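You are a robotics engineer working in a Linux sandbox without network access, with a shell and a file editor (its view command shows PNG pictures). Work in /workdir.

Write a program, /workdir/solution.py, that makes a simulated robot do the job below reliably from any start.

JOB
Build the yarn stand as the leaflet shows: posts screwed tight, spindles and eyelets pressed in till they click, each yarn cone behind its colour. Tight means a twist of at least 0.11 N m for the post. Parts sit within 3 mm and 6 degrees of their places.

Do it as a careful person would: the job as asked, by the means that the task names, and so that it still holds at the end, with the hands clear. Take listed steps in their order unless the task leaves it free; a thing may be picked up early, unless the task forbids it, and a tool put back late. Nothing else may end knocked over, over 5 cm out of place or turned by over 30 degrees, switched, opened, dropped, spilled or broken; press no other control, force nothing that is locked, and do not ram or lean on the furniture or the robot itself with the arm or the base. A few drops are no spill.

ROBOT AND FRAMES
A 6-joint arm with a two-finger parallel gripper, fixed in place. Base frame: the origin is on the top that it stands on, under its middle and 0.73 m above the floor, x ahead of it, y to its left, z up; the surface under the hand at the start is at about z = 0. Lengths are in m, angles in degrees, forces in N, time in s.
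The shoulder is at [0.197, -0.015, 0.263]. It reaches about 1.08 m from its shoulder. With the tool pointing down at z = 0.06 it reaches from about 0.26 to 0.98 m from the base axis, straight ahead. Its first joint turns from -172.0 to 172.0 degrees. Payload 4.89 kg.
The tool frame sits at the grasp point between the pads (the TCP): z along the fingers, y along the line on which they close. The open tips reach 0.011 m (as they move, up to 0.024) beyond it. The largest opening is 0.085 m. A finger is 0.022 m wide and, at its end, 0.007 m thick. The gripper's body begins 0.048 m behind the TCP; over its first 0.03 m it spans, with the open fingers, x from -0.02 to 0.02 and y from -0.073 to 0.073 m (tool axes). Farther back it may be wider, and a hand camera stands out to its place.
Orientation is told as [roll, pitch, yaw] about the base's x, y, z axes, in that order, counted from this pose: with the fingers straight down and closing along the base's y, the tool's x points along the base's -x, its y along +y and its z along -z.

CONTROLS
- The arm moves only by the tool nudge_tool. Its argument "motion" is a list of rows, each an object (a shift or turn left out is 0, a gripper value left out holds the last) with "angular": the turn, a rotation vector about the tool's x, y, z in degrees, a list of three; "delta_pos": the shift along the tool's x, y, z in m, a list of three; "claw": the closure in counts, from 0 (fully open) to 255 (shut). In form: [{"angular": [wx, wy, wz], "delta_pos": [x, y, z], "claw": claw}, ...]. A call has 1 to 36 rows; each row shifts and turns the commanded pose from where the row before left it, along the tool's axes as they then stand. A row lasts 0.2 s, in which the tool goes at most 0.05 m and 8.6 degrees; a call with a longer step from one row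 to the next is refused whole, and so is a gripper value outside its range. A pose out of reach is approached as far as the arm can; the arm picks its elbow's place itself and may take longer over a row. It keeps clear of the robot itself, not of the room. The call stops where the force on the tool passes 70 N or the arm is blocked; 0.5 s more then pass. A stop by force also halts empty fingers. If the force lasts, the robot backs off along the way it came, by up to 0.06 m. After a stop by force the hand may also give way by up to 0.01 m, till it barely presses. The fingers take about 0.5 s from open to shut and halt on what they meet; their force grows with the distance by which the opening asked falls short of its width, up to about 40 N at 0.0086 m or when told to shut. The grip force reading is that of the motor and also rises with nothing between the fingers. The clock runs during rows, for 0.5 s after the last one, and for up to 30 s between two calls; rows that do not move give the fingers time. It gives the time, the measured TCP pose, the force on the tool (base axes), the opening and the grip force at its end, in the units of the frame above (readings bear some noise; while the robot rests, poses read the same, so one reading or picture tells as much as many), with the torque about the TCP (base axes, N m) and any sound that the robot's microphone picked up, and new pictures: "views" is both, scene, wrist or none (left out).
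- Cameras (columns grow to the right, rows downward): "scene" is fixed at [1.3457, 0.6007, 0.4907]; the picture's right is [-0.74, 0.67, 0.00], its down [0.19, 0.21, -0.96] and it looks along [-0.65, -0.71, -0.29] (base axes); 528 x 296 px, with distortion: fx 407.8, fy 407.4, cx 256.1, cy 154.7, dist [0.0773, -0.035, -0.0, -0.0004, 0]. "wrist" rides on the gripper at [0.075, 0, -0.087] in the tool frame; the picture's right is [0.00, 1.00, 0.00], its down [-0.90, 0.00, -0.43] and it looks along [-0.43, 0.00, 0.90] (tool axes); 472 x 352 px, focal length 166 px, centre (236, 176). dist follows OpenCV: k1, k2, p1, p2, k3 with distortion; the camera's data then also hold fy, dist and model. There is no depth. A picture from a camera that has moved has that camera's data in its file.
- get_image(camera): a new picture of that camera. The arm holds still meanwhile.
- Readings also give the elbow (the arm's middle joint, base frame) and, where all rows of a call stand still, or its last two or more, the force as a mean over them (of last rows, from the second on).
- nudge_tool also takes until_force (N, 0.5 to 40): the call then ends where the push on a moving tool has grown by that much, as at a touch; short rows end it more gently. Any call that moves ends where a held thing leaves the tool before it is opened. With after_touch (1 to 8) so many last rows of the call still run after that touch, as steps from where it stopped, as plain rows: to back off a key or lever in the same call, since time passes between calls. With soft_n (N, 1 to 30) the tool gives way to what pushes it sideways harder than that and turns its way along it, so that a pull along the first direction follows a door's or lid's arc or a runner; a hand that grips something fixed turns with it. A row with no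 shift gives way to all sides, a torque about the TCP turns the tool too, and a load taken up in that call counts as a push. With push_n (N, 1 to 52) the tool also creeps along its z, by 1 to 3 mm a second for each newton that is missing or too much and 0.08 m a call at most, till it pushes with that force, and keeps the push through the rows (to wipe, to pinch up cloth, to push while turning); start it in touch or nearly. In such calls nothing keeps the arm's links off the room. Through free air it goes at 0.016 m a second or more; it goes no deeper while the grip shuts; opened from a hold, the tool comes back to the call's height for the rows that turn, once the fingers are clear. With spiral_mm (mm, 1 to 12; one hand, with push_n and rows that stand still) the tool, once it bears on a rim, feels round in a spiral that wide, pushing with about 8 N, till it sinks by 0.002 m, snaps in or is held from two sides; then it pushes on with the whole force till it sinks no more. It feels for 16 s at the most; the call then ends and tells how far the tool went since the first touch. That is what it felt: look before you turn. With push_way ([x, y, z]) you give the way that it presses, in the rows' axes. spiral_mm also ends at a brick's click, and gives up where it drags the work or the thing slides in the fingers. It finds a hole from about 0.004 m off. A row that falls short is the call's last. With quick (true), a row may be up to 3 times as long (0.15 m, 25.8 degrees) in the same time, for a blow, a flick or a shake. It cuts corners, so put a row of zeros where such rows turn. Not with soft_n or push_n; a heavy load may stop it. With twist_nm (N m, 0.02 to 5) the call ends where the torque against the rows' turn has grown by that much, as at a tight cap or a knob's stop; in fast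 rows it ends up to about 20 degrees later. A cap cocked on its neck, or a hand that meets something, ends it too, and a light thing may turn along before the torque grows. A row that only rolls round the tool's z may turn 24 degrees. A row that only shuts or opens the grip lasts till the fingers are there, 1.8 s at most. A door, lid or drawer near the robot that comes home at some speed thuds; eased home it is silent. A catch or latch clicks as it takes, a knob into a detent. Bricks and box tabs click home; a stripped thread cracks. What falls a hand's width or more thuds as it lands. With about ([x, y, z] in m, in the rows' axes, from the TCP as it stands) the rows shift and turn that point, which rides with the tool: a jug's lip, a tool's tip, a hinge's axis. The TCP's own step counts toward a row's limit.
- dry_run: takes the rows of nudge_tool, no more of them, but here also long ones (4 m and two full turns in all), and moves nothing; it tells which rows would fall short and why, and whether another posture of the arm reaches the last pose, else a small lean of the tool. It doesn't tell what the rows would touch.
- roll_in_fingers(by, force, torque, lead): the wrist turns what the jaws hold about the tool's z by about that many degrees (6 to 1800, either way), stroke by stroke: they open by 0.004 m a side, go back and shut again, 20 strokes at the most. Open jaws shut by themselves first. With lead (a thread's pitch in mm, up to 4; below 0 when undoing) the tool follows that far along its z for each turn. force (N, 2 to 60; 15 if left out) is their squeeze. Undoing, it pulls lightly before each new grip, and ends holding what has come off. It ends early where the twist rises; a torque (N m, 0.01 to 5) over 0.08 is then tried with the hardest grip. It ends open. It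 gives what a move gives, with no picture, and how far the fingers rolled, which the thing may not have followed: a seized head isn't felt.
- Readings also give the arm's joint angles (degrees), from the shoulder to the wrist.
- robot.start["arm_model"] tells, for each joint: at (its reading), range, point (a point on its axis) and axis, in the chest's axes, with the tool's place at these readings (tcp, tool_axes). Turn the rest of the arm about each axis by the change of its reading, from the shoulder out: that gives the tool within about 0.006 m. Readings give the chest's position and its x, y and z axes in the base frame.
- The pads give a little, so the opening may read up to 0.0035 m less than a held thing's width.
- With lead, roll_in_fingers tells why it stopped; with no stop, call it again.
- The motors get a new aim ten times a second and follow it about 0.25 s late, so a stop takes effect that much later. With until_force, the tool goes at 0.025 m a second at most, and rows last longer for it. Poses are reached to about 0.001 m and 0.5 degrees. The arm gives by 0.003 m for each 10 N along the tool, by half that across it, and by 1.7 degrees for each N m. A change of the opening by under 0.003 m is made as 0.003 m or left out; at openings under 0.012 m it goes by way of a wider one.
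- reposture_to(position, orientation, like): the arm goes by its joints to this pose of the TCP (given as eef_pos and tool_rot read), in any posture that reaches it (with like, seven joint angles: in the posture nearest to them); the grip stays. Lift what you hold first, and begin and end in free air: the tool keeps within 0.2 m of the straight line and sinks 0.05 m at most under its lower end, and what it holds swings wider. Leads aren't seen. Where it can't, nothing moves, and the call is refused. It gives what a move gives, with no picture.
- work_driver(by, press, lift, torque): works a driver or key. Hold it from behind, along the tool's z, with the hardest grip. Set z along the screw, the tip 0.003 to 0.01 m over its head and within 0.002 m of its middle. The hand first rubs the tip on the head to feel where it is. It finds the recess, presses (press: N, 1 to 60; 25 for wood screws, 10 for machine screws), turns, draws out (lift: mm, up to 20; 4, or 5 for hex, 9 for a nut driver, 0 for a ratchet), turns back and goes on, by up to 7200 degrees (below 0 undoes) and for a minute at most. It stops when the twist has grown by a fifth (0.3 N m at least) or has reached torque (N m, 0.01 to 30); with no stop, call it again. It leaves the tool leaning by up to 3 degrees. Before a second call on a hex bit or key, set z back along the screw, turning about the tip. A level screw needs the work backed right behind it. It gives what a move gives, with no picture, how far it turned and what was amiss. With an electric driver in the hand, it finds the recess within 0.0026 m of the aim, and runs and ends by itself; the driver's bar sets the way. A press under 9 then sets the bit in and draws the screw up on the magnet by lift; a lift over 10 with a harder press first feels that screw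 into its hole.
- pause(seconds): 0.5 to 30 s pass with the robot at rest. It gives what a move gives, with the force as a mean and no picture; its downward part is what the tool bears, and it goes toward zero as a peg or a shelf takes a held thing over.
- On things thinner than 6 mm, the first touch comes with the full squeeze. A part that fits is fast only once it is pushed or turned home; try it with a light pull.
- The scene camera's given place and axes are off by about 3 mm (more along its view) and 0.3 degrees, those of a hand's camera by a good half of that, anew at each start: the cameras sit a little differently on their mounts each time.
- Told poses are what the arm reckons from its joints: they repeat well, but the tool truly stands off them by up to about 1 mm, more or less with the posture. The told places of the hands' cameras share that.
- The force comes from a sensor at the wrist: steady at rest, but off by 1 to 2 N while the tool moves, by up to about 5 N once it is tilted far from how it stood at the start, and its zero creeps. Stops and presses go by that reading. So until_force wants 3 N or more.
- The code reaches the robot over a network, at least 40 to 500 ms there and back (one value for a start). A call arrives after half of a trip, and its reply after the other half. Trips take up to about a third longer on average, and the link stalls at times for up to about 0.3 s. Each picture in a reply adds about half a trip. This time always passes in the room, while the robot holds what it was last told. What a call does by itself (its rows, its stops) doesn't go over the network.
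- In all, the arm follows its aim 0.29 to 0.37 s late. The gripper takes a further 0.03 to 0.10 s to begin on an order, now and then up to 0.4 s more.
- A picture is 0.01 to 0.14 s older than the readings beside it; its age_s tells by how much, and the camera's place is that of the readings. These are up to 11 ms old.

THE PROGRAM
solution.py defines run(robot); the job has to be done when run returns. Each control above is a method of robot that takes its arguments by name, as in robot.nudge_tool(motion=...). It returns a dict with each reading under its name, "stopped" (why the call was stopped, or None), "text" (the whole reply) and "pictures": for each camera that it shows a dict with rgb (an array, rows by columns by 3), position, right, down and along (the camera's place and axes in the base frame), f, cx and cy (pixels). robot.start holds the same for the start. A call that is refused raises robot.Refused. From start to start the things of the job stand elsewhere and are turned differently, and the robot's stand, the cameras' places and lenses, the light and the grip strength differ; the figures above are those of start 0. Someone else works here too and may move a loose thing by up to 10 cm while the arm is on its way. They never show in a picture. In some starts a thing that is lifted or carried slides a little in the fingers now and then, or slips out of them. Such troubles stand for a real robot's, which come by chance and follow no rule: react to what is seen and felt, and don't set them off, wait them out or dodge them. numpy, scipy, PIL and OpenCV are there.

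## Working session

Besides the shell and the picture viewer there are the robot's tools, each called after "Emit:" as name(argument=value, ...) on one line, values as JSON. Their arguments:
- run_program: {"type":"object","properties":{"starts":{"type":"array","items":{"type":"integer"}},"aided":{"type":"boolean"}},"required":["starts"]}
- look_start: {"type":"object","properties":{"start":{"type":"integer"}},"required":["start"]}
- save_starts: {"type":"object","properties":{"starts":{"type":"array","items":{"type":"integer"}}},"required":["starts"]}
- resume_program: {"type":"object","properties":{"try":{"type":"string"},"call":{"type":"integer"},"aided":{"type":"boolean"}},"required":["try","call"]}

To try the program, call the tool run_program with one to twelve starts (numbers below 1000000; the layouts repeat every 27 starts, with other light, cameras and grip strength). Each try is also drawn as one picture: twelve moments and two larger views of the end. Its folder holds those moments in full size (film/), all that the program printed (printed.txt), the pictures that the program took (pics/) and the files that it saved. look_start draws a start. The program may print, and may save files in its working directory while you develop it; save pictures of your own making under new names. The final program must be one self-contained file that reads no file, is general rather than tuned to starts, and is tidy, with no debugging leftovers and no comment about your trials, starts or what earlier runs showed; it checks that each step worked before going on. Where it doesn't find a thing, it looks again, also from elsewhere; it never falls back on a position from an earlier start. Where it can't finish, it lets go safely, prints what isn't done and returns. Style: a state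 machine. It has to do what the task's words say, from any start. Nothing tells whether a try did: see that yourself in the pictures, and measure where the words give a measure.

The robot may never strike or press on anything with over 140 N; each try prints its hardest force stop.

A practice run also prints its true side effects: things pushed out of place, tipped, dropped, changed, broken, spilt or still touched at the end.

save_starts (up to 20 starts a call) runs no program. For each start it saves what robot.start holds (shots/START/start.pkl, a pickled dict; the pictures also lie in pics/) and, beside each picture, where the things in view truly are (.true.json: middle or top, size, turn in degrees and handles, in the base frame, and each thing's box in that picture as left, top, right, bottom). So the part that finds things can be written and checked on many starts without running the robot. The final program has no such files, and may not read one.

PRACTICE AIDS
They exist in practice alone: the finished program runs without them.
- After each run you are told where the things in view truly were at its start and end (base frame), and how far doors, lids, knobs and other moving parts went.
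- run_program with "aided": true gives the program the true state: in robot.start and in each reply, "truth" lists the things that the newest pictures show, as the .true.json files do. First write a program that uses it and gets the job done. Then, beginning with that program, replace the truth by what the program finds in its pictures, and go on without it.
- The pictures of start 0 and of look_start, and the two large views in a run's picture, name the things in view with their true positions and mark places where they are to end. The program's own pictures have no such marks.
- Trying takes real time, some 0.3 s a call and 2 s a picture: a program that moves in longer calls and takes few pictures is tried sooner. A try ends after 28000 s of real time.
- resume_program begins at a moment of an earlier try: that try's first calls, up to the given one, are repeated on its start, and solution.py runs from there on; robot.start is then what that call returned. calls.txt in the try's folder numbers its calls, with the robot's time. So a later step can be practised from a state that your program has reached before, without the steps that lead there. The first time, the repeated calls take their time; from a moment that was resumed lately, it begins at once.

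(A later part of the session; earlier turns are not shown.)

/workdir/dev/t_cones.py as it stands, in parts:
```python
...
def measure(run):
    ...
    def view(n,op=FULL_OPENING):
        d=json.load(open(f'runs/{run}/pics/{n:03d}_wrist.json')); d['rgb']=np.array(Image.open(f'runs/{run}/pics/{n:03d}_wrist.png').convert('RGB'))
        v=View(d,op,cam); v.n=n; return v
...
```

Emit:
run_program(starts=[0,5,113], aided=true)

```text
start 0: the program ran to its end; ended at 421 s after 331 calls; force stops 0; side effects: none; picture: runs/037_start0/film.png
truly, at the start (base frame, m): cone holder middle [0.254, -0.407, 0.027], turned -146.0 degrees; yarn cone middle [0.865, -0.392, 0.051], turned -180.0 degrees; cone holder middle [0.058, -0.396, 0.019], turned 51.0 degrees; yarn cone middle [0.78, -0.292, 0.051], turned -180.0 degrees; cone holder middle [0.259, -0.544, 0.019], turned 170.0 degrees; yarn cone middle [0.78, -0.392, 0.051], turned -180.0 degrees; cone holder middle [0.176, -0.277, 0.027], turned 94.0 degrees; yarn cone middle [0.865, -0.292, 0.051], turned -180.0 degrees; guide bar middle [0.535, -0.207, 0.015], turned -180.0 degrees; post middle [0.69, -0.437, 0.095], turned -180.0 degrees; post middle [0.62, -0.437, 0.095], turned -180.0 degrees; cone spindle middle [0.295, -0.222, 0.057], turned -180.0 degrees; cone spindle middle [0.295, -0.292, 0.057], turned -180.0 degrees; cone spindle middle [0.235, -0.222, 0.057], turned -180.0 degrees; cone spindle middle [0.235, -0.292, 0.057], turned -180.0 degrees; eyelet middle [0.885, -0.21, 0.02], turned -180.0 degrees
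truly, at the end (base frame, m): cone holder middle [0.575, -0.329, 0.049], turned -97.0 degrees; yarn cone middle [0.865, -0.392, 0.051], turned 180.0 degrees; cone holder middle [0.058, -0.396, 0.019], turned 51.0 degrees; yarn cone middle [0.577, -0.329, 0.081], turned 134.0 degrees; cone holder middle [0.505, -0.328, 0.049], turned -164.0 degrees; yarn cone middle [0.505, -0.327, 0.081], turned -170.0 degrees; cone holder middle [0.176, -0.277, 0.027], turned 94.0 degrees; yarn cone middle [0.865, -0.292, 0.051], turned 180.0 degrees; guide bar middle [0.535, -0.207, 0.015], turned 180.0 degrees; post middle [0.69, -0.437, 0.095], turned 180.0 degrees; post middle [0.62, -0.437, 0.095], turned 180.0 degrees; cone spindle middle [0.235, -0.222, 0.057], turned 180.0 degrees; cone spindle middle [0.235, -0.292, 0.057], turned 180.0 degrees; eyelet middle [0.885, -0.21, 0.02], turned 180.0 degrees; eyelet middle [0.845, -0.21, 0.02], turned 180.0 degrees; eyelet middle [0.805, -0.21, 0.02], turned 180.0 degrees
red yarn cone at +35 mm from the middle of the base [1. 0. 0.] -0.1:0.6 -0.1:0.6 1.0:1.2 1.0:1.2 2.5:1.3 2.5:1.3 3.6:2.6
red yarn cone at +35 mm from the middle of the base [-1. -0. -0.] 0.4:-0.2 1.4:0.9 1.8:1.1 2.0:3.1
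red yarn cone at +35 mm from the middle of the base [0. 1. 0.] 0.3:-0.2 1.2:0.3 1.3:2.3
red yarn cone at +35 mm from the middle of the base [-0. -1. -0.] 0.7:0.2 0.7:0.2 2.2:0.4 2.2:0.3 2.3:2.8
red yarn cone at +35 mm from the middle of the base [1. 0. 0.] -0.6:0.0 -0.0:0.2 0.7:0.4 1.4:0.3 1.4:0.3 2.2:1.9 2.2:1.8 2.5:3.0
  measured [ 1.9  0.1 42.4] 0.4346036055373771 0.820036418034074 seat [ 0.5757 -0.3289  0.0385]
black yarn cone at -35 mm from the middle of the base [1. 0. 0.] 0.1:-0.0 1.6:0.2 1.6:0.2 2.7:1.3 2.8:0.9 3.8:1.0 3.8:4.2
black yarn cone at -35 mm from the middle of the base [-1. -0. -0.] 0.8:0.6 0.9:0.3 2.3:0.3 2.5:1.2 2.5:4.7
black yarn cone at -35 mm from the middle of the base [0. 1. 0.] 1.2:0.4 1.4:1.3 1.4:2.6
black yarn cone at -35 mm from the middle of the base [-0. -1. -0.] 0.0:0.2 0.0:0.2 1.3:0.3 1.3:0.3 2.3:2.2
black yarn cone at -35 mm from the middle of the base [0. 1. 0.] 1.5:-0.0 1.6:2.4
  measured [-0.3  1.5 42.7] 0.09332840643924604 0.7842865760945099 seat [ 0.5057 -0.3288  0.0384]
The yarn stand is built.

start 5: the program ran to its end; ended at 394 s after 323 calls; force stops 0; side effects: none; picture: runs/037_start5/film.png
truly, at the start (base frame, m): cone holder middle [0.29, -0.268, 0.027], turned 78.0 degrees; yarn cone middle [0.965, -0.392, 0.051], turned -180.0 degrees; cone holder middle [0.215, -0.525, 0.019], turned -48.0 degrees; yarn cone middle [0.88, -0.292, 0.051], turned -180.0 degrees; cone holder middle [0.297, -0.543, 0.019], turned 51.0 degrees; yarn cone middle [0.88, -0.392, 0.051], turned -180.0 degrees; cone holder middle [0.314, -0.403, 0.027], turned 111.0 degrees; yarn cone middle [0.965, -0.292, 0.051], turned -180.0 degrees; guide bar middle [0.8, -0.133, 0.012], turned -171.0 degrees; post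 middle [0.79, -0.437, 0.095], turned -180.0 degrees; post middle [0.72, -0.437, 0.095], turned -180.0 degrees; cone spindle middle [0.395, -0.222, 0.057], turned -180.0 degrees; cone spindle middle [0.395, -0.292, 0.057], turned -180.0 degrees; cone spindle middle [0.335, -0.222, 0.057], turned -180.0 degrees; cone spindle middle [0.335, -0.292, 0.057], turned -180.0 degrees; eyelet middle [0.985, -0.21, 0.02], turned -180.0 degrees
truly, at the end (base frame, m): yarn cone middle [0.965, -0.392, 0.051], turned -180.0 degrees; cone holder middle [0.215, -0.525, 0.019], turned -48.0 degrees; yarn cone middle [0.675, -0.331, 0.081], turned 133.0 degrees; cone holder middle [0.297, -0.543, 0.019], turned 51.0 degrees; yarn cone middle [0.604, -0.328, 0.081], turned -170.0 degrees; cone holder middle [0.675, -0.329, 0.049], turned 178.0 degrees; yarn cone middle [0.965, -0.292, 0.051], turned -180.0 degrees; guide bar middle [0.8, -0.133, 0.012], turned -171.0 degrees; post middle [0.79, -0.437, 0.095], turned -180.0 degrees; post middle [0.72, -0.437, 0.095], turned -180.0 degrees; cone spindle middle [0.605, -0.329, 0.065], turned 170.0 degrees; cone spindle middle [0.335, -0.222, 0.057], turned -180.0 degrees; cone spindle middle [0.335, -0.292, 0.057], turned -180.0 degrees; eyelet middle [0.985, -0.21, 0.02], turned -180.0 degrees; eyelet middle [0.945, -0.21, 0.02], turned -180.0 degrees; eyelet middle [0.905, -0.21, 0.02], turned -180.0 degrees
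red yarn cone at +35 mm from the middle of the base [1. 0. 0.] 0.0:0.6 0.8:1.4 1.3:2.1 2.0:2.1 2.4:2.4
red yarn cone at +35 mm from the middle of the base [-1. -0. -0.] 0.1:-0.1 0.6:0.3 0.6:3.7
red yarn cone at +35 mm from the middle of the base [0. 1. 0.] -0.7:1.7 -0.7:1.6 -0.8:2.2
red yarn cone at +35 mm from the middle of the base [-0. -1. -0.] 0.9:1.2 0.9:1.4 1.1:1.2 2.2:1.7 2.5:2.7
red yarn cone at +35 mm from the middle of the base [1. 0. 0.] -0.6:-0.1 0.1:1.1 0.7:1.8 1.2:1.9 1.5:2.4
  measured [-0.4  0.1 42. ] 0.2632304358779053 0.7646439574694092 seat [ 0.6745 -0.328   0.0386]
black yarn cone at -35 mm from the middle of the base [1. 0. 0.] 0.2:0.1 1.1:0.5 2.1:0.7 2.1:0.6 3.0:0.4 4.1:0.9 4.2:0.7 4.7:2.2 4.9:4.0
black yarn cone at -35 mm from the middle of the base [-1. -0. -0.] 0.4:0.8 1.1:1.4 1.4:2.0 1.6:3.0
black yarn cone at -35 mm from the middle of the base [0. 1. 0.] 0.4:0.2 0.4:0.1 0.6:2.0 0.6:2.6
black yarn cone at -35 mm from the middle of the base [-0. -1. -0.] 0.3:0.2 1.4:0.1 2.0:0.7 2.2:2.1 2.4:2.4
black yarn cone at -35 mm from the middle of the base [0. 1. 0.] 0.0:1.4 0.2:2.4
  measured [-1.   0.6 41.8] 0.20253912113337916 0.7440562509627702 seat [ 0.6052 -0.3281  0.0386]
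The yarn stand is built.

start 113: the program ran to its end; ended at 445 s after 331 calls; force stops 0; side effects: none; picture: runs/037_start113/film.png
truly, at the start (base frame, m): cone holder middle [0.29, -0.268, 0.027], turned 78.0 degrees; yarn cone middle [0.965, -0.392, 0.051], turned -180.0 degrees; cone holder middle [0.215, -0.525, 0.019], turned -48.0 degrees; yarn cone middle [0.88, -0.292, 0.051], turned -180.0 degrees; cone holder middle [0.297, -0.543, 0.019], turned 51.0 degrees; yarn cone middle [0.88, -0.392, 0.051], turned -180.0 degrees; cone holder middle [0.314, -0.403, 0.027], turned 111.0 degrees; yarn cone middle [0.965, -0.292, 0.051], turned -180.0 degrees; guide bar middle [0.8, -0.133, 0.012], turned -171.0 degrees; post middle [0.79, -0.437, 0.095], turned -180.0 degrees; post middle [0.72, -0.437, 0.095], turned -180.0 degrees; cone spindle middle [0.395, -0.222, 0.057], turned -180.0 degrees; cone spindle middle [0.395, -0.292, 0.057], turned -180.0 degrees; cone spindle middle [0.335, -0.222, 0.057], turned -180.0 degrees; cone spindle middle [0.335, -0.292, 0.057], turned -180.0 degrees; eyelet middle [0.985, -0.21, 0.02], turned -180.0 degrees
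truly, at the end (base frame, m): yarn cone middle [0.965, -0.392, 0.051], turned -180.0 degrees; cone holder middle [0.215, -0.525, 0.019], turned -48.0 degrees; yarn cone middle [0.674, -0.33, 0.081], turned 171.0 degrees; cone holder middle [0.297, -0.543, 0.019], turned 51.0 degrees; yarn cone middle [0.605, -0.328, 0.081], turned -170.0 degrees; cone holder middle [0.675, -0.329, 0.049], turned 158.0 degrees; yarn cone middle [0.965, -0.292, 0.051], turned -180.0 degrees; guide bar middle [0.8, -0.133, 0.012], turned -171.0 degrees; post middle [0.79, -0.437, 0.095], turned -180.0 degrees; post middle [0.72, -0.437, 0.095], turned -180.0 degrees; cone spindle middle [0.335, -0.222, 0.057], turned -180.0 degrees; cone spindle middle [0.335, -0.292, 0.057], turned -180.0 degrees; eyelet middle [0.985, -0.21, 0.02], turned -180.0 degrees; eyelet middle [0.945, -0.21, 0.02], turned -180.0 degrees; eyelet middle [0.905, -0.21, 0.02], turned -180.0 degrees; eyelet middle [0.865, -0.21, 0.02], turned -180.0 degrees
red yarn cone at +35 mm from the middle of the base [1. 0. 0.] -0.5:-0.0 0.2:0.4 0.9:0.4 1.6:0.9 1.7:1.7 2.2:2.0 2.8:2.2 3.1:1.9 3.3:3.9
red yarn cone at +35 mm from the middle of the base [-1. -0. -0.] 0.9:0.8 0.9:1.1 1.3:2.8
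red yarn cone at +35 mm from the middle of the base [0. 1. 0.] 0.3:1.1 0.4:1.7 0.6:2.0 0.9:3.3
red yarn cone at +35 mm from the middle of the base [-0. -1. -0.] -0.6:0.6 0.0:0.7 0.9:1.4 1.0:1.4 1.3:2.9
red yarn cone at +35 mm from the middle of the base [1. 0. 0.] -0.9:0.8 -0.5:2.2
  measured [-1.1 -0.2 42.6] 0.3239430517657739 0.8306527028523665 seat [ 0.6748 -0.3295  0.0383]
black yarn cone at -35 mm from the middle of the base [1. 0. 0.] -0.1:0.0 0.8:0.0 1.3:-0.3 2.4:0.1 2.4:0.2 3.4:0.4 3.9:0.9 4.3:2.5
black yarn cone at -35 mm from the middle of the base [-1. -0. -0.] 1.5:0.1 1.5:-0.0 2.2:1.0 2.2:3.1
black yarn cone at -35 mm from the middle of the base [0. 1. 0.] -0.3:0.0 0.8:0.5 1.9:0.1 1.9:0.1 2.0:3.1
black yarn cone at -35 mm from the middle of the base [-0. -1. -0.] 1.1:0.4 1.7:1.8 1.7:1.8 1.8:3.0
black yarn cone at -35 mm from the middle of the base [0. 1. 0.] -0.2:0.1 0.6:-0.4 0.6:-0.4 1.6:-0.2 1.8:2.3
  measured [ 0.1  1.5 42.5] 0.3391502457284639 0.8410258169570429 seat [ 0.6051 -0.3296  0.0383]
The yarn stand is built.
```

```bash
cd /workdir && cp dev/final_036.py solution.py && cmp solution.py dev/final_036.py && grep -c "Experiment\|DBG" solution.py
```

```text
0
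```

Emit:
run_program(starts=[120,121,122,123,124,125,126,127,128,129,130,131])

```text
start 120: the program ran to its end; ended at 1040 s after 756 calls; force stops 0; side effects: none; picture: runs/038_start120/film.png
truly, at the start (base frame, m): cone holder middle [0.274, -0.497, 0.024], turned -122.0 degrees; yarn cone middle [0.915, -0.392, 0.051], turned 180.0 degrees; cone holder middle [0.204, -0.416, 0.024], turned 63.0 degrees; yarn cone middle [0.83, -0.292, 0.051], turned 180.0 degrees; cone holder middle [0.51, -0.452, 0.027], turned 4.0 degrees; yarn cone middle [0.83, -0.392, 0.051], turned 180.0 degrees; cone holder middle [0.365, -0.448, 0.027], turned 136.0 degrees; yarn cone middle [0.915, -0.292, 0.051], turned 180.0 degrees; guide bar middle [0.585, -0.207, 0.015], turned 180.0 degrees; post middle [0.74, -0.437, 0.095], turned 180.0 degrees; post middle [0.67, -0.437, 0.095], turned 180.0 degrees; cone spindle middle [0.345, -0.222, 0.057], turned 180.0 degrees; cone spindle middle [0.345, -0.292, 0.057], turned 180.0 degrees; cone spindle middle [0.285, -0.222, 0.057], turned 180.0 degrees; cone spindle middle [0.285, -0.292, 0.057], turned 180.0 degrees; eyelet middle [0.935, -0.21, 0.02], turned -180.0 degrees
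truly, at the end (base frame, m): cone holder middle [0.625, -0.332, 0.049], turned -101.0 degrees; yarn cone middle [0.697, -0.331, 0.081], turned 129.0 degrees; cone holder middle [0.555, -0.332, 0.049], turned 126.0 degrees; yarn cone middle [0.624, -0.331, 0.081], turned -170.0 degrees; cone holder middle [0.696, -0.331, 0.049], turned 6.0 degrees; yarn cone middle [0.554, -0.333, 0.081], turned 171.0 degrees; cone holder middle [0.486, -0.333, 0.049], turned 155.0 degrees; yarn cone middle [0.485, -0.332, 0.081], turned 120.0 degrees; guide bar middle [0.59, -0.333, 0.177], turned -179.0 degrees; post middle [0.422, -0.334, 0.105], turned 167.0 degrees; post middle [0.758, -0.331, 0.105], turned -164.0 degrees; eyelet middle [0.485, -0.334, 0.185], turned 157.0 degrees; eyelet middle [0.555, -0.333, 0.185], turned -155.0 degrees; eyelet middle [0.625, -0.332, 0.185], turned -179.0 degrees; eyelet middle [0.695, -0.332, 0.185], turned -179.0 degrees; stand base middle [0.59, -0.32, 0.019], turned -179.0 degrees
Beginning again on the spindle at -105 mm from the middle of the base: the spindle slipped out of the fingers.
The yarn stand is built.

start 121: the program ran to its end; ended at 894 s after 663 calls; force stops 0; side effects: none; picture: runs/038_start121/film.png
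truly, at the start (base frame, m): cone holder middle [0.244, -0.559, 0.019], turned 150.0 degrees; yarn cone middle [0.865, -0.392, 0.051], turned -180.0 degrees; cone holder middle [0.309, -0.434, 0.027], turned 172.0 degrees; yarn cone middle [0.78, -0.292, 0.051], turned -180.0 degrees; cone holder middle [0.384, -0.424, 0.027], turned -130.0 degrees; yarn cone middle [0.78, -0.392, 0.051], turned -180.0 degrees; cone holder middle [0.128, -0.261, 0.019], turned -54.0 degrees; yarn cone middle [0.865, -0.292, 0.051], turned -180.0 degrees; guide bar middle [0.535, -0.207, 0.015], turned -180.0 degrees; post middle [0.69, -0.437, 0.095], turned -180.0 degrees; post middle [0.62, -0.437, 0.095], turned -180.0 degrees; cone spindle middle [0.295, -0.222, 0.057], turned -180.0 degrees; cone spindle middle [0.295, -0.292, 0.057], turned -180.0 degrees; cone spindle middle [0.235, -0.222, 0.057], turned -180.0 degrees; cone spindle middle [0.235, -0.292, 0.057], turned -180.0 degrees; eyelet middle [0.885, -0.21, 0.02], turned -180.0 degrees
truly, at the end (base frame, m): cone holder middle [0.574, -0.332, 0.049], turned -167.0 degrees; yarn cone middle [0.643, -0.331, 0.081], turned 170.0 degrees; cone holder middle [0.435, -0.332, 0.049], turned -167.0 degrees; yarn cone middle [0.572, -0.332, 0.081], turned -170.0 degrees; cone holder middle [0.644, -0.331, 0.049], turned -130.0 degrees; yarn cone middle [0.504, -0.333, 0.081], turned 170.0 degrees; cone holder middle [0.504, -0.332, 0.049], turned -3.0 degrees; yarn cone middle [0.434, -0.332, 0.081], turned 120.0 degrees; guide bar middle [0.539, -0.332, 0.177], turned -180.0 degrees; post middle [0.372, -0.332, 0.105], turned 166.0 degrees; post middle [0.708, -0.331, 0.105], turned -164.0 degrees; eyelet middle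 [0.434, -0.332, 0.185], turned 156.0 degrees; eyelet middle [0.504, -0.332, 0.185], turned -180.0 degrees; eyelet middle [0.574, -0.332, 0.185], turned 180.0 degrees; eyelet middle [0.644, -0.332, 0.185], turned 180.0 degrees; stand base middle [0.539, -0.32, 0.019], turned -180.0 degrees
The yarn stand is built.

start 122: the program ran to its end; ended at 935 s after 730 calls; force stops 0; side effects: none; picture: runs/038_start122/film.png
truly, at the start (base frame, m): cone holder middle [0.312, -0.319, 0.027], turned 11.0 degrees; yarn cone middle [0.965, -0.342, 0.051], turned -180.0 degrees; cone holder middle [0.188, -0.38, 0.019], turned 171.0 degrees; yarn cone middle [0.88, -0.242, 0.051], turned -180.0 degrees; cone holder middle [0.339, -0.492, 0.019], turned -3.0 degrees; yarn cone middle [0.88, -0.342, 0.051], turned -180.0 degrees; cone holder middle [0.379, -0.125, 0.027], turned 165.0 degrees; yarn cone middle [0.965, -0.242, 0.051], turned -180.0 degrees; guide bar middle [0.635, -0.157, 0.015], turned -180.0 degrees; post middle [0.79, -0.387, 0.095], turned -180.0 degrees; post middle [0.72, -0.387, 0.095], turned -180.0 degrees; cone spindle middle [0.395, -0.172, 0.057], turned -180.0 degrees; cone spindle middle [0.395, -0.242, 0.057], turned -180.0 degrees; cone spindle middle [0.335, -0.172, 0.057], turned -180.0 degrees; cone spindle middle [0.335, -0.242, 0.057], turned -180.0 degrees; eyelet middle [0.985, -0.16, 0.02], turned -180.0 degrees
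truly, at the end (base frame, m): cone holder middle [0.535, -0.281, 0.049], turned 41.0 degrees; yarn cone middle [0.745, -0.278, 0.081], turned 162.0 degrees; cone holder middle [0.606, -0.281, 0.049], turned -138.0 degrees; yarn cone middle [0.674, -0.281, 0.081], turned -151.0 degrees; cone holder middle [0.675, -0.281, 0.049], turned 37.0 degrees; yarn cone middle [0.604, -0.28, 0.081], turned 170.0 degrees; cone holder middle [0.745, -0.28, 0.049], turned 176.0 degrees; yarn cone middle [0.536, -0.281, 0.081], turned 80.0 degrees; guide bar middle [0.64, -0.28, 0.177], turned 180.0 degrees; post middle [0.472, -0.28, 0.105], turned 177.0 degrees; post middle [0.808, -0.281, 0.105], turned -164.0 degrees; eyelet middle [0.535, -0.28, 0.185], turned 180.0 degrees; eyelet middle [0.605, -0.28, 0.185], turned -180.0 degrees; eyelet middle [0.675, -0.28, 0.185], turned -180.0 degrees; eyelet middle [0.745, -0.28, 0.185], turned -180.0 degrees; stand base middle [0.64, -0.268, 0.019], turned 180.0 degrees
The yarn stand is built.

start 123: the program ran to its end; ended at 1508 s after 820 calls; force stops 0; side effects: none; picture: runs/038_start123/film.png
truly, at the start (base frame, m): cone holder middle [0.376, -0.539, 0.019], turned -95.0 degrees; yarn cone middle [0.965, -0.342, 0.051], turned -180.0 degrees; cone holder middle [0.212, -0.452, 0.019], turned 116.0 degrees; yarn cone middle [0.88, -0.242, 0.051], turned -180.0 degrees; cone holder middle [0.231, -0.347, 0.019], turned 160.0 degrees; yarn cone middle [0.88, -0.342, 0.051], turned -180.0 degrees; cone holder middle [0.562, -0.399, 0.027], turned -114.0 degrees; yarn cone middle [0.965, -0.242, 0.051], turned -180.0 degrees; guide bar middle [0.635, -0.157, 0.015], turned -180.0 degrees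; post middle [0.79, -0.387, 0.095], turned -180.0 degrees; post middle [0.72, -0.387, 0.095], turned -180.0 degrees; cone spindle middle [0.395, -0.172, 0.057], turned -180.0 degrees; cone spindle middle [0.395, -0.242, 0.057], turned -180.0 degrees; cone spindle middle [0.335, -0.172, 0.057], turned -180.0 degrees; cone spindle middle [0.335, -0.242, 0.057], turned -180.0 degrees; eyelet middle [0.985, -0.16, 0.02], turned -180.0 degrees
truly, at the end (base frame, m): cone holder middle [0.537, -0.279, 0.049], turned 134.0 degrees; yarn cone middle [0.746, -0.278, 0.081], turned -160.0 degrees; cone holder middle [0.608, -0.279, 0.049], turned 162.0 degrees; yarn cone middle [0.676, -0.277, 0.081], turned -170.0 degrees; cone holder middle [0.677, -0.278, 0.049], turned 34.0 degrees; yarn cone middle [0.607, -0.278, 0.081], turned 175.0 degrees; cone holder middle [0.748, -0.279, 0.049], turned -105.0 degrees; yarn cone middle [0.537, -0.278, 0.081], turned 80.0 degrees; guide bar middle [0.642, -0.279, 0.177], turned -180.0 degrees; post middle [0.474, -0.279, 0.105], turned 176.0 degrees; post middle [0.81, -0.278, 0.105], turned -163.0 degrees; eyelet middle [0.537, -0.279, 0.185], turned -172.0 degrees; eyelet middle [0.607, -0.279, 0.185], turned 180.0 degrees; eyelet middle [0.677, -0.279, 0.185], turned 173.0 degrees; eyelet middle [0.747, -0.278, 0.185], turned -180.0 degrees; stand base middle [0.642, -0.267, 0.019], turned -180.0 degrees
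Beginning again on the cone holder at +35 mm from the middle of the base: the cone holder slipped out of the fingers.
Beginning again on the guide bar at +0 mm from the middle of the base: the guide bar slipped out of the fingers.
The yarn stand is built.

start 124: the program ran to its end; ended at 972 s after 629 calls; force stops 0; side effects: none; picture: runs/038_start124/film.png
truly, at the start (base frame, m): cone holder middle [0.374, -0.538, 0.019], turned 69.0 degrees; yarn cone middle [0.965, -0.342, 0.051], turned -180.0 degrees; cone holder middle [0.196, -0.162, 0.019], turned 98.0 degrees; yarn cone middle [0.88, -0.242, 0.051], turned -180.0 degrees; cone holder middle [0.366, -0.379, 0.027], turned 31.0 degrees; yarn cone middle [0.88, -0.342, 0.051], turned -180.0 degrees; cone holder middle [0.247, -0.359, 0.019], turned -84.0 degrees; yarn cone middle [0.965, -0.242, 0.051], turned -180.0 degrees; guide bar middle [0.635, -0.157, 0.015], turned -180.0 degrees; post middle [0.79, -0.387, 0.095], turned -180.0 degrees; post middle [0.72, -0.387, 0.095], turned -180.0 degrees; cone spindle middle [0.395, -0.172, 0.057], turned -180.0 degrees; cone spindle middle [0.395, -0.242, 0.057], turned -180.0 degrees; cone spindle middle [0.335, -0.172, 0.057], turned -180.0 degrees; cone spindle middle [0.335, -0.242, 0.057], turned -180.0 degrees; eyelet middle [0.985, -0.16, 0.02], turned -180.0 degrees
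truly, at the end (base frame, m): cone holder middle [0.535, -0.279, 0.049], turned -57.0 degrees; yarn cone middle [0.746, -0.279, 0.081], turned 174.0 degrees; cone holder middle [0.605, -0.279, 0.049], turned 131.0 degrees; yarn cone middle [0.675, -0.279, 0.081], turned -170.0 degrees; cone holder middle [0.745, -0.279, 0.049], turned 57.0 degrees; yarn cone middle [0.607, -0.279, 0.081], turned 170.0 degrees; cone holder middle [0.675, -0.279, 0.049], turned -25.0 degrees; yarn cone middle [0.535, -0.279, 0.081], turned -40.0 degrees; guide bar middle [0.64, -0.279, 0.177], turned -180.0 degrees; post middle [0.472, -0.28, 0.105], turned 178.0 degrees; post middle [0.808, -0.279, 0.105], turned -164.0 degrees; eyelet middle [0.535, -0.28, 0.185], turned -180.0 degrees; eyelet middle [0.605, -0.279, 0.185], turned -180.0 degrees; eyelet middle [0.675, -0.279, 0.185], turned -179.0 degrees; eyelet middle [0.745, -0.279, 0.185], turned -179.0 degrees; stand base middle [0.64, -0.267, 0.019], turned -180.0 degrees
The yarn stand is built.

start 125: the program ran to its end; ended at 886 s after 620 calls; force stops 0; side effects: none; picture: runs/038_start125/film.png
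truly, at the start (base frame, m): cone holder middle [0.665, 0.03, 0.027], turned 125.0 degrees; yarn cone middle [0.853, 0.299, 0.051], turned -135.0 degrees; cone holder middle [0.274, -0.129, 0.023], turned 106.0 degrees; yarn cone middle [0.723, 0.31, 0.051], turned -135.0 degrees; cone holder middle [0.578, -0.292, 0.019], turned 42.0 degrees; yarn cone middle [0.793, 0.239, 0.051], turned -135.0 degrees; cone holder middle [0.357, -0.321, 0.019], turned 80.0 degrees; yarn cone middle [0.783, 0.37, 0.051], turned -135.0 degrees; guide bar middle [0.289, 0.171, 0.007], turned -153.0 degrees; post middle [0.762, 0.144, 0.095], turned -135.0 degrees; post middle [0.712, 0.094, 0.095], turned -135.0 degrees; cone spindle middle [0.33, 0.016, 0.057], turned -135.0 degrees; cone spindle middle [0.38, -0.033, 0.057], turned -135.0 degrees; cone spindle middle [0.288, -0.026, 0.057], turned -135.0 degrees; cone spindle middle [0.337, -0.076, 0.057], turned -135.0 degrees; eyelet middle [0.739, 0.442, 0.02], turned -135.0 degrees
truly, at the end (base frame, m): cone holder middle [0.654, 0.189, 0.049], turned 130.0 degrees; yarn cone middle [0.654, 0.19, 0.081], turned 120.0 degrees; cone holder middle [0.507, 0.039, 0.049], turned 171.0 degrees; yarn cone middle [0.604, 0.14, 0.081], turned -169.0 degrees; cone holder middle [0.605, 0.139, 0.049], turned 77.0 degrees; yarn cone middle [0.557, 0.089, 0.081], turned -149.0 degrees; cone holder middle [0.556, 0.089, 0.049], turned 133.0 degrees; yarn cone middle [0.508, 0.039, 0.081], turned 171.0 degrees; guide bar middle [0.581, 0.114, 0.177], turned -135.0 degrees; post middle [0.463, -0.006, 0.105], turned -172.0 degrees; post middle [0.698, 0.234, 0.105], turned -116.0 degrees; eyelet middle [0.507, 0.039, 0.185], turned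 -159.0 degrees; eyelet middle [0.556, 0.089, 0.185], turned -140.0 degrees; eyelet middle [0.606, 0.139, 0.185], turned -140.0 degrees; eyelet middle [0.655, 0.189, 0.185], turned -139.0 degrees; stand base middle [0.572, 0.122, 0.019], turned -135.0 degrees
The yarn stand is built.

start 126: the program ran to its end; ended at 1100 s after 770 calls; force stops 0; side effects: none; picture: runs/038_start126/film.png
truly, at the start (base frame, m): cone holder middle [0.481, -0.411, 0.027], turned -167.0 degrees; yarn cone middle [0.965, -0.392, 0.051], turned -180.0 degrees; cone holder middle [0.478, -0.082, 0.019], turned -5.0 degrees; yarn cone middle [0.88, -0.292, 0.051], turned -180.0 degrees; cone holder middle [0.383, -0.35, 0.027], turned -128.0 degrees; yarn cone middle [0.88, -0.392, 0.051], turned -180.0 degrees; cone holder middle [0.277, -0.304, 0.027], turned 157.0 degrees; yarn cone middle [0.965, -0.292, 0.051], turned -180.0 degrees; guide bar middle [0.635, -0.207, 0.015], turned -180.0 degrees; post middle [0.79, -0.437, 0.095], turned -180.0 degrees; post middle [0.72, -0.437, 0.095], turned -180.0 degrees; cone spindle middle [0.395, -0.222, 0.057], turned -180.0 degrees; cone spindle middle [0.395, -0.292, 0.057], turned -180.0 degrees; cone spindle middle [0.335, -0.222, 0.057], turned -180.0 degrees; cone spindle middle [0.335, -0.292, 0.057], turned -180.0 degrees; eyelet middle [0.985, -0.21, 0.02], turned -180.0 degrees
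truly, at the end (base frame, m): cone holder middle [0.747, -0.33, 0.049], turned -136.0 degrees; yarn cone middle [0.745, -0.33, 0.081], turned 170.0 degrees; cone holder middle [0.676, -0.33, 0.049], turned -18.0 degrees; yarn cone middle [0.674, -0.33, 0.081], turned -170.0 degrees; cone holder middle [0.537, -0.33, 0.049], turned -150.0 degrees; yarn cone middle [0.605, -0.331, 0.081], turned 170.0 degrees; cone holder middle [0.606, -0.331, 0.049], turned -172.0 degrees; yarn cone middle [0.538, -0.33, 0.081], turned 60.0 degrees; guide bar middle [0.641, -0.331, 0.177], turned -180.0 degrees; post middle [0.473, -0.331, 0.105], turned 177.0 degrees; post middle [0.809, -0.33, 0.105], turned -162.0 degrees; eyelet middle [0.536, -0.331, 0.185], turned -180.0 degrees; eyelet middle [0.606, -0.331, 0.185], turned -180.0 degrees; eyelet middle [0.676, -0.33, 0.185], turned -180.0 degrees; eyelet middle [0.746, -0.33, 0.185], turned -179.0 degrees; stand base middle [0.641, -0.318, 0.019], turned -180.0 degrees
The yarn stand is built.

start 127: the program ran to its end; ended at 967 s after 670 calls; force stops 0; side effects: none; picture: runs/038_start127/film.png
truly, at the start (base frame, m): cone holder middle [0.268, -0.539, 0.019], turned -37.0 degrees; yarn cone middle [0.915, -0.392, 0.051], turned -180.0 degrees; cone holder middle [0.181, -0.263, 0.019], turned 176.0 degrees; yarn cone middle [0.83, -0.292, 0.051], turned -180.0 degrees; cone holder middle [0.178, -0.408, 0.019], turned -26.0 degrees; yarn cone middle [0.83, -0.392, 0.051], turned -180.0 degrees; cone holder middle [0.329, -0.151, 0.024], turned -111.0 degrees; yarn cone middle [0.915, -0.292, 0.051], turned -180.0 degrees; guide bar middle [0.585, -0.207, 0.015], turned -180.0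 degrees; post middle [0.74, -0.437, 0.095], turned -180.0 degrees; post middle [0.67, -0.437, 0.095], turned -180.0 degrees; cone spindle middle [0.345, -0.222, 0.057], turned -180.0 degrees; cone spindle middle [0.345, -0.292, 0.057], turned -180.0 degrees; cone spindle middle [0.285, -0.222, 0.057], turned -180.0 degrees; cone spindle middle [0.285, -0.292, 0.057], turned -180.0 degrees; eyelet middle [0.935, -0.21, 0.02], turned -180.0 degrees
truly, at the end (base frame, m): cone holder middle [0.485, -0.33, 0.049], turned 44.0 degrees; yarn cone middle [0.694, -0.329, 0.081], turned 180.0 degrees; cone holder middle [0.626, -0.33, 0.049], turned -134.0 degrees; yarn cone middle [0.625, -0.329, 0.081], turned -170.0 degrees; cone holder middle [0.556, -0.33, 0.049], turned 26.0 degrees; yarn cone middle [0.555, -0.33, 0.081], turned 170.0 degrees; cone holder middle [0.695, -0.329, 0.049], turned 141.0 degrees; yarn cone middle [0.485, -0.329, 0.081], turned 120.0 degrees; guide bar middle [0.591, -0.33, 0.177], turned -180.0 degrees; post middle [0.422, -0.33, 0.105], turned 169.0 degrees; post middle [0.758, -0.33, 0.105], turned -161.0 degrees; eyelet middle [0.486, -0.33, 0.185], turned 154.0 degrees; eyelet middle [0.556, -0.33, 0.185], turned -180.0 degrees; eyelet middle [0.626, -0.33, 0.185], turned -180.0 degrees; eyelet middle [0.696, -0.33, 0.185], turned -180.0 degrees; stand base middle [0.59, -0.318, 0.019], turned -180.0 degrees
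The yarn stand is built.

start 128: the program ran to its end; ended at 1036 s after 615 calls; force stops 0; side effects: none; picture: runs/038_start128/film.png
truly, at the start (base frame, m): cone holder middle [0.276, -0.619, 0.019], turned 48.0 degrees; yarn cone middle [0.915, -0.392, 0.051], turned 180.0 degrees; cone holder middle [0.2, -0.345, 0.023], turned 105.0 degrees; yarn cone middle [0.83, -0.292, 0.051], turned 180.0 degrees; cone holder middle [0.279, -0.439, 0.027], turned -170.0 degrees; yarn cone middle [0.83, -0.392, 0.051], turned 180.0 degrees; cone holder middle [0.475, -0.455, 0.027], turned -89.0 degrees; yarn cone middle [0.915, -0.292, 0.051], turned 180.0 degrees; guide bar middle [0.585, -0.207, 0.015], turned 180.0 degrees; post middle [0.74, -0.437, 0.095], turned 180.0 degrees; post middle [0.67, -0.437, 0.095], turned 180.0 degrees; cone spindle middle [0.345, -0.222, 0.057], turned 180.0 degrees; cone spindle middle [0.345, -0.292, 0.057], turned 180.0 degrees; cone spindle middle [0.285, -0.222, 0.057], turned 180.0 degrees; cone spindle middle [0.285, -0.292, 0.057], turned 180.0 degrees; eyelet middle [0.935, -0.21, 0.02], turned 180.0 degrees
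truly, at the end (base frame, m): cone holder middle [0.555, -0.33, 0.049], turned 110.0 degrees; yarn cone middle [0.695, -0.329, 0.081], turned 172.0 degrees; cone holder middle [0.625, -0.33, 0.049], turned 164.0 degrees; yarn cone middle [0.624, -0.329, 0.081], turned -170.0 degrees; cone holder middle [0.485, -0.329, 0.049], turned -140.0 degrees; yarn cone middle [0.554, -0.329, 0.081], turned 170.0 degrees; cone holder middle [0.696, -0.329, 0.049], turned -61.0 degrees; yarn cone middle [0.485, -0.328, 0.081], turned 120.0 degrees; guide bar middle [0.591, -0.33, 0.177], turned -180.0 degrees; post middle [0.422, -0.33, 0.105], turned 167.0 degrees; post middle [0.758, -0.33, 0.105], turned -165.0 degrees; eyelet middle [0.486, -0.33, 0.185], turned 158.0 degrees; eyelet middle [0.556, -0.33, 0.185], turned 180.0 degrees; eyelet middle [0.626, -0.33, 0.185], turned -180.0 degrees; eyelet middle [0.696, -0.33, 0.185], turned -180.0 degrees; stand base middle [0.59, -0.318, 0.019], turned -180.0 degrees
The yarn stand is built.

start 129: the program ran to its end; ended at 1012 s after 762 calls; force stops 0; side effects: none; picture: runs/038_start129/film.png
truly, at the start (base frame, m): cone holder middle [0.375, -0.06, 0.019], turned -43.0 degrees; yarn cone middle [0.865, -0.342, 0.051], turned 180.0 degrees; cone holder middle [0.115, -0.406, 0.019], turned -63.0 degrees; yarn cone middle [0.78, -0.242, 0.051], turned 180.0 degrees; cone holder middle [0.372, -0.168, 0.027], turned 132.0 degrees; yarn cone middle [0.78, -0.342, 0.051], turned 180.0 degrees; cone holder middle [0.171, -0.229, 0.027], turned -101.0 degrees; yarn cone middle [0.865, -0.242, 0.051], turned 180.0 degrees; guide bar middle [0.642, -0.007, 0.007], turned -166.0 degrees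; post middle [0.69, -0.387, 0.095], turned 180.0 degrees; post middle [0.62, -0.387, 0.095], turned 180.0 degrees; cone spindle middle [0.295, -0.172, 0.057], turned 180.0 degrees; cone spindle middle [0.295, -0.242, 0.057], turned 180.0 degrees; cone spindle middle [0.235, -0.172, 0.057], turned 180.0 degrees; cone spindle middle [0.235, -0.242, 0.057], turned 180.0 degrees; eyelet middle [0.885, -0.16, 0.02], turned 180.0 degrees
truly, at the end (base frame, m): cone holder middle [0.432, -0.281, 0.049], turned -89.0 degrees; yarn cone middle [0.64, -0.281, 0.081], turned -171.0 degrees; cone holder middle [0.502, -0.28, 0.049], turned -9.0 degrees; yarn cone middle [0.571, -0.28, 0.081], turned -169.0 degrees; cone holder middle [0.642, -0.281, 0.049], turned -178.0 degrees; yarn cone middle [0.5, -0.28, 0.081], turned 170.0 degrees; cone holder middle [0.572, -0.28, 0.049], turned -40.0 degrees; yarn cone middle [0.431, -0.279, 0.081], turned 170.0 degrees; guide bar middle [0.537, -0.281, 0.177], turned 180.0 degrees; post middle [0.369, -0.28, 0.105], turned 165.0 degrees; post middle [0.705, -0.281, 0.105], turned -165.0 degrees; eyelet middle [0.432, -0.281, 0.185], turned 157.0 degrees; eyelet middle [0.502, -0.281, 0.185], turned 179.0 degrees; eyelet middle [0.572, -0.281, 0.185], turned 180.0 degrees; eyelet middle [0.642, -0.281, 0.185], turned 179.0 degrees; stand base middle [0.537, -0.269, 0.019], turned 180.0 degrees
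Beginning again on the red yarn cone at +35 mm from the middle of the base: the yarn cone slipped out of the fingers.
Beginning again on the yellow yarn cone at -105 mm from the middle of the base: the yarn cone slipped out of the fingers.
The yarn stand is built.

start 130: the program ran to its end; ended at 1257 s after 777 calls; force stops 0; side effects: none; picture: runs/038_start130/film.png
truly, at the start (base frame, m): cone holder middle [0.518, -0.399, 0.027], turned -89.0 degrees; yarn cone middle [0.965, -0.342, 0.051], turned -180.0 degrees; cone holder middle [0.408, -0.034, 0.019], turned 89.0 degrees; yarn cone middle [0.88, -0.242, 0.051], turned -180.0 degrees; cone holder middle [0.18, -0.344, 0.019], turned 92.0 degrees; yarn cone middle [0.88, -0.342, 0.051], turned -180.0 degrees; cone holder middle [0.346, -0.523, 0.019], turned -81.0 degrees; yarn cone middle [0.965, -0.242, 0.051], turned -180.0 degrees; guide bar middle [0.635, -0.157, 0.015], turned -180.0 degrees; post middle [0.79, -0.387, 0.095], turned -180.0 degrees; post middle [0.72, -0.387, 0.095], turned -180.0 degrees; cone spindle middle [0.395, -0.172, 0.057], turned -180.0 degrees; cone spindle middle [0.395, -0.242, 0.057], turned -180.0 degrees; cone spindle middle [0.335, -0.172, 0.057], turned -180.0 degrees; cone spindle middle [0.335, -0.242, 0.057], turned -180.0 degrees; eyelet middle [0.985, -0.16, 0.02], turned -180.0 degrees
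truly, at the end (base frame, m): cone holder middle [0.744, -0.28, 0.049], turned -89.0 degrees; yarn cone middle [0.743, -0.279, 0.081], turned -160.0 degrees; cone holder middle [0.535, -0.28, 0.049], turned 85.0 degrees; yarn cone middle [0.674, -0.28, 0.081], turned -170.0 degrees; cone holder middle [0.605, -0.28, 0.049], turned 128.0 degrees; yarn cone middle [0.604, -0.281, 0.081], turned 108.0 degrees; cone holder middle [0.674, -0.28, 0.049], turned -50.0 degrees; yarn cone middle [0.535, -0.281, 0.081], turned 80.0 degrees; guide bar middle [0.64, -0.28, 0.177], turned -180.0 degrees; post middle [0.471, -0.28, 0.105], turned 175.0 degrees; post middle [0.807, -0.28, 0.105], turned -163.0 degrees; eyelet middle [0.535, -0.281, 0.185], turned -180.0 degrees; eyelet middle [0.605, -0.281, 0.185], turned 180.0 degrees; eyelet middle [0.675, -0.28, 0.185], turned 180.0 degrees; eyelet middle [0.745, -0.28, 0.185], turned -180.0 degrees; stand base middle [0.639, -0.268, 0.019], turned -180.0 degrees
Beginning again on the cone holder at -105 mm from the middle of the base: the cone holder slipped out of the fingers.
Beginning again on the black yarn cone at -35 mm from the middle of the base: the yarn cone slipped out of the fingers.
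Beginning again on the black yarn cone at -35 mm from the middle of the base: the yarn cone slipped out of the fingers.
The yarn stand is built.

start 131: the program ran to its end; ended at 1436 s after 822 calls; force stops 0; side effects: none; picture: runs/038_start131/film.png
truly, at the start (base frame, m): cone holder middle [0.23, -0.561, 0.019], turned -29.0 degrees; yarn cone middle [0.815, -0.392, 0.051], turned -180.0 degrees; cone holder middle [0.396, -0.43, 0.027], turned -124.0 degrees; yarn cone middle [0.73, -0.292, 0.051], turned -180.0 degrees; cone holder middle [0.169, -0.421, 0.027], turned -80.0 degrees; yarn cone middle [0.73, -0.392, 0.051], turned -180.0 degrees; cone holder middle [0.213, -0.643, 0.019], turned -171.0 degrees; yarn cone middle [0.815, -0.292, 0.051], turned -180.0 degrees; guide bar middle [0.485, -0.207, 0.015], turned -180.0 degrees; post middle [0.64, -0.437, 0.095], turned -180.0 degrees; post middle [0.57, -0.437, 0.095], turned -180.0 degrees; cone spindle middle [0.245, -0.222, 0.057], turned -180.0 degrees; cone spindle middle [0.245, -0.292, 0.057], turned -180.0 degrees; cone spindle middle [0.185, -0.222, 0.057], turned -180.0 degrees; cone spindle middle [0.185, -0.292, 0.057], turned -180.0 degrees; eyelet middle [0.835, -0.21, 0.02], turned -180.0 degrees
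truly, at the end (base frame, m): cone holder middle [0.526, -0.331, 0.049], turned 38.0 degrees; yarn cone middle [0.596, -0.331, 0.081], turned 180.0 degrees; cone holder middle [0.596, -0.331, 0.049], turned -163.0 degrees; yarn cone middle [0.526, -0.33, 0.081], turned -170.0 degrees; cone holder middle [0.386, -0.332, 0.049], turned -40.0 degrees; yarn cone middle [0.454, -0.331, 0.081], turned 148.0 degrees; cone holder middle [0.456, -0.331, 0.049], turned 145.0 degrees; yarn cone middle [0.387, -0.332, 0.081], turned 121.0 degrees; guide bar middle [0.491, -0.332, 0.177], turned -180.0 degrees; post middle [0.323, -0.332, 0.105], turned 163.0 degrees; post middle [0.66, -0.33, 0.105], turned -165.0 degrees; eyelet middle [0.386, -0.332, 0.185], turned 157.0 degrees; eyelet middle [0.456, -0.332, 0.185], turned -179.0 degrees; eyelet middle [0.526, -0.331, 0.185], turned -179.0 degrees; eyelet middle [0.596, -0.331, 0.185], turned -180.0 degrees; stand base middle [0.491, -0.319, 0.019], turned -180.0 degrees
Beginning again on the spindle at -35 mm from the middle of the base: the spindle is not at its place.
The yarn stand is built.
No click was heard from the spindle at -35 mm from the middle of the base.
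```

```bash
cd /workdir && cat runs/038_start131/printed.txt && sed -n 175,420p runs/038_start131/calls.txt | awk '{printf "%s:%s:%s  ", $1,$2,substr($4,1,5)} NR%8==0{print ""}'; echo; ls runs/038_start131/pics/*.png | xargs -n1 basename | sed 's/_wrist.png//' | tr '\n' ' '
```

```text
Beginning again on the spindle at -35 mm from the middle of the base: the spindle is not at its place.
The yarn stand is built.
No click was heard from the spindle at -35 mm from the middle of the base.
175:357.3:dry_r  176:357.9:dry_r  177:362.4:nudge  178:362.7:get_i  179:364.9:nudge  180:365.3:get_i  181:366.9:nudge  182:368.1:nudge  
183:369.3:nudge  184:371.3:nudge  185:373.5:nudge  186:375.2:nudge  187:376.6:nudge  188:378.0:nudge  189:379.4:nudge  190:381.2:nudge  
191:383.2:nudge  192:383.6:get_i  193:384.7:dry_r  194:385.2:dry_r  195:389.2:nudge  196:389.6:get_i  197:391.6:nudge  198:394.9:nudge  
199:395.3:get_i  200:396.9:nudge  201:398.3:pause  202:399.9:nudge  203:400.8:dry_r  204:401.4:dry_r  205:406.7:nudge  206:407.0:get_i  
207:409.2:nudge  208:409.6:get_i  209:411.2:nudge  210:412.4:nudge  211:413.6:nudge  212:416.9:nudge  213:418.5:nudge  214:419.9:nudge  
215:421.3:nudge  216:422.7:nudge  217:424.1:nudge  218:425.6:nudge  219:427.2:nudge  220:429.0:nudge  221:431.1:nudge  222:431.4:get_i  
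223:432.4:dry_r  224:433.0:dry_r  225:438.0:nudge  226:438.4:get_i  227:440.5:nudge  228:443.7:nudge  229:444.1:get_i  230:445.8:nudge  
231:447.1:pause  232:448.7:nudge  233:449.6:dry_r  234:450.1:dry_r  235:455.0:nudge  236:455.3:get_i  237:457.5:nudge  238:457.9:get_i  
239:460.1:nudge  240:460.5:get_i  241:462.0:nudge  242:463.2:nudge  243:464.5:nudge  244:467.6:nudge  245:469.2:nudge  246:470.6:nudge  
247:472.0:nudge  248:473.4:nudge  249:474.8:nudge  250:476.2:nudge  251:477.7:nudge  252:479.1:nudge  253:480.5:nudge  254:481.9:nudge  
255:483.1:nudge  256:485.0:nudge  257:487.0:nudge  258:487.4:get_i  259:488.4:dry_r  260:491.6:nudge  261:497.2:nudge  262:498.8:nudge  
263:500.2:nudge  264:501.6:nudge  265:503.1:nudge  266:504.5:nudge  267:505.9:nudge  268:507.3:nudge  269:508.7:nudge  270:510.5:nudge  
271:512.7:nudge  272:514.5:nudge  273:514.9:get_i  274:515.8:dry_r  275:517.6:nudge  276:523.4:nudge  277:525.0:nudge  278:526.4:nudge  
279:527.8:nudge  280:529.2:nudge  281:530.6:nudge  282:532.0:nudge  283:533.5:nudge  284:534.9:nudge  285:536.7:nudge  286:539.0:nudge  
287:540.6:nudge  288:540.9:get_i  289:541.9:dry_r  290:545.3:nudge  291:545.6:get_i  292:546.8:dry_r  293:552.0:nudge  294:552.4:get_i  
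295:553.5:dry_r  296:557.8:nudge  297:558.2:get_i  298:558.8:dry_r  299:561.2:nudge  300:561.6:get_i  301:562.3:dry_r  302:564.9:nudge  
303:565.3:get_i  304:566.1:dry_r  305:569.7:nudge  306:570.1:get_i  307:570.7:dry_r  308:574.3:nudge  309:574.7:get_i  310:575.5:dry_r  
311:578.1:nudge  312:578.4:get_i  313:579.1:dry_r  314:581.5:nudge  315:581.8:get_i  316:582.5:dry_r  317:585.1:nudge  318:585.5:get_i  
319:586.1:dry_r  320:588.3:nudge  321:588.7:get_i  322:606.1:dry_r  323:609.7:nudge  324:610.1:get_i  325:610.9:dry_r  326:614.5:nudge  
327:614.9:get_i  328:615.7:dry_r  329:619.8:nudge  330:620.1:get_i  331:638.0:dry_r  332:639.4:dry_r  333:639.8:dry_r  334:641.9:nudge  
335:642.2:get_i  336:645.3:nudge  337:647.2:nudge  338:647.5:get_i  339:650.5:nudge  340:651.8:pause  341:653.4:nudge  342:655.0:dry_r  
343:655.8:dry_r  344:661.0:nudge  345:661.3:get_i  346:662.9:nudge  347:666.2:nudge  348:667.6:nudge  349:669.2:nudge  350:669.9:dry_r  
351:674.9:nudge  352:675.2:get_i  353:676.1:dry_r  354:681.2:nudge  355:681.5:get_i  356:682.4:dry_r  357:685.6:nudge  358:686.0:get_i  
359:703.8:dry_r  360:704.5:dry_r  361:705.2:dry_r  362:713.4:nudge  363:715.3:nudge  364:715.6:get_i  365:718.8:nudge  366:721.6:nudge  
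367:722.0:get_i  368:724.7:nudge  369:726.1:pause  370:727.7:nudge  371:728.6:dry_r  372:729.2:dry_r  373:736.2:nudge  374:736.6:get_i  
375:738.8:nudge  376:739.2:get_i  377:740.8:nudge  378:742.0:nudge  379:743.2:nudge  380:746.0:nudge  381:747.5:nudge  382:749.5:nudge  
383:749.9:get_i  384:750.9:dry_r  385:754.1:nudge  386:754.5:get_i  387:755.5:dry_r  388:762.0:nudge  389:762.4:get_i  390:763.4:dry_r  
391:765.3:nudge  392:767.3:nudge  393:768.9:nudge  394:770.3:nudge  395:771.8:nudge  396:773.2:nudge  397:774.6:nudge  398:776.2:nudge  
399:776.6:get_i  400:777.6:dry_r  401:778.3:dry_r  402:778.7:dry_r  403:781.2:nudge  404:781.5:get_i  405:784.0:nudge  406:786.0:nudge  
407:786.4:get_i  408:788.9:nudge  409:790.3:pause  410:791.9:nudge  411:792.7:dry_r  412:793.2:dry_r  413:796.7:nudge  414:797.0:get_i  
415:798.9:nudge  416:799.2:get_i  417:800.8:nudge  418:802.0:nudge  419:803.3:nudge  420:807.5:nudge  
000_scene.png 000 003 008 011 015 018 022 026 030 034 039 043 051 054 095 100 103 111 114 161 165 169 172 180 182 196 201 204 211 214 226 231 234 242 244 259 263 266 274 276 278 297 313 329 332 335 338 342 345 348 351 354 357 360 363 367 370 373 379 382 389 397 400 403 410 413 420 422 429 433 436 446 451 454 462 464 473 478 481 489 491 500 505 509 512 520 522 533 538 542 549 551 562 568 571 578 580 589 594 597 605 607 616 621 624 631 633 643 648 651 658 660 669 672 673 677 678 681 682 685 686 691 695 698 705 707 715 719 722 730 732 743 747 750 757 759 772 776 779 786 788 796 804 812 821 829 837 848 852 855 862 864 878 881 
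```

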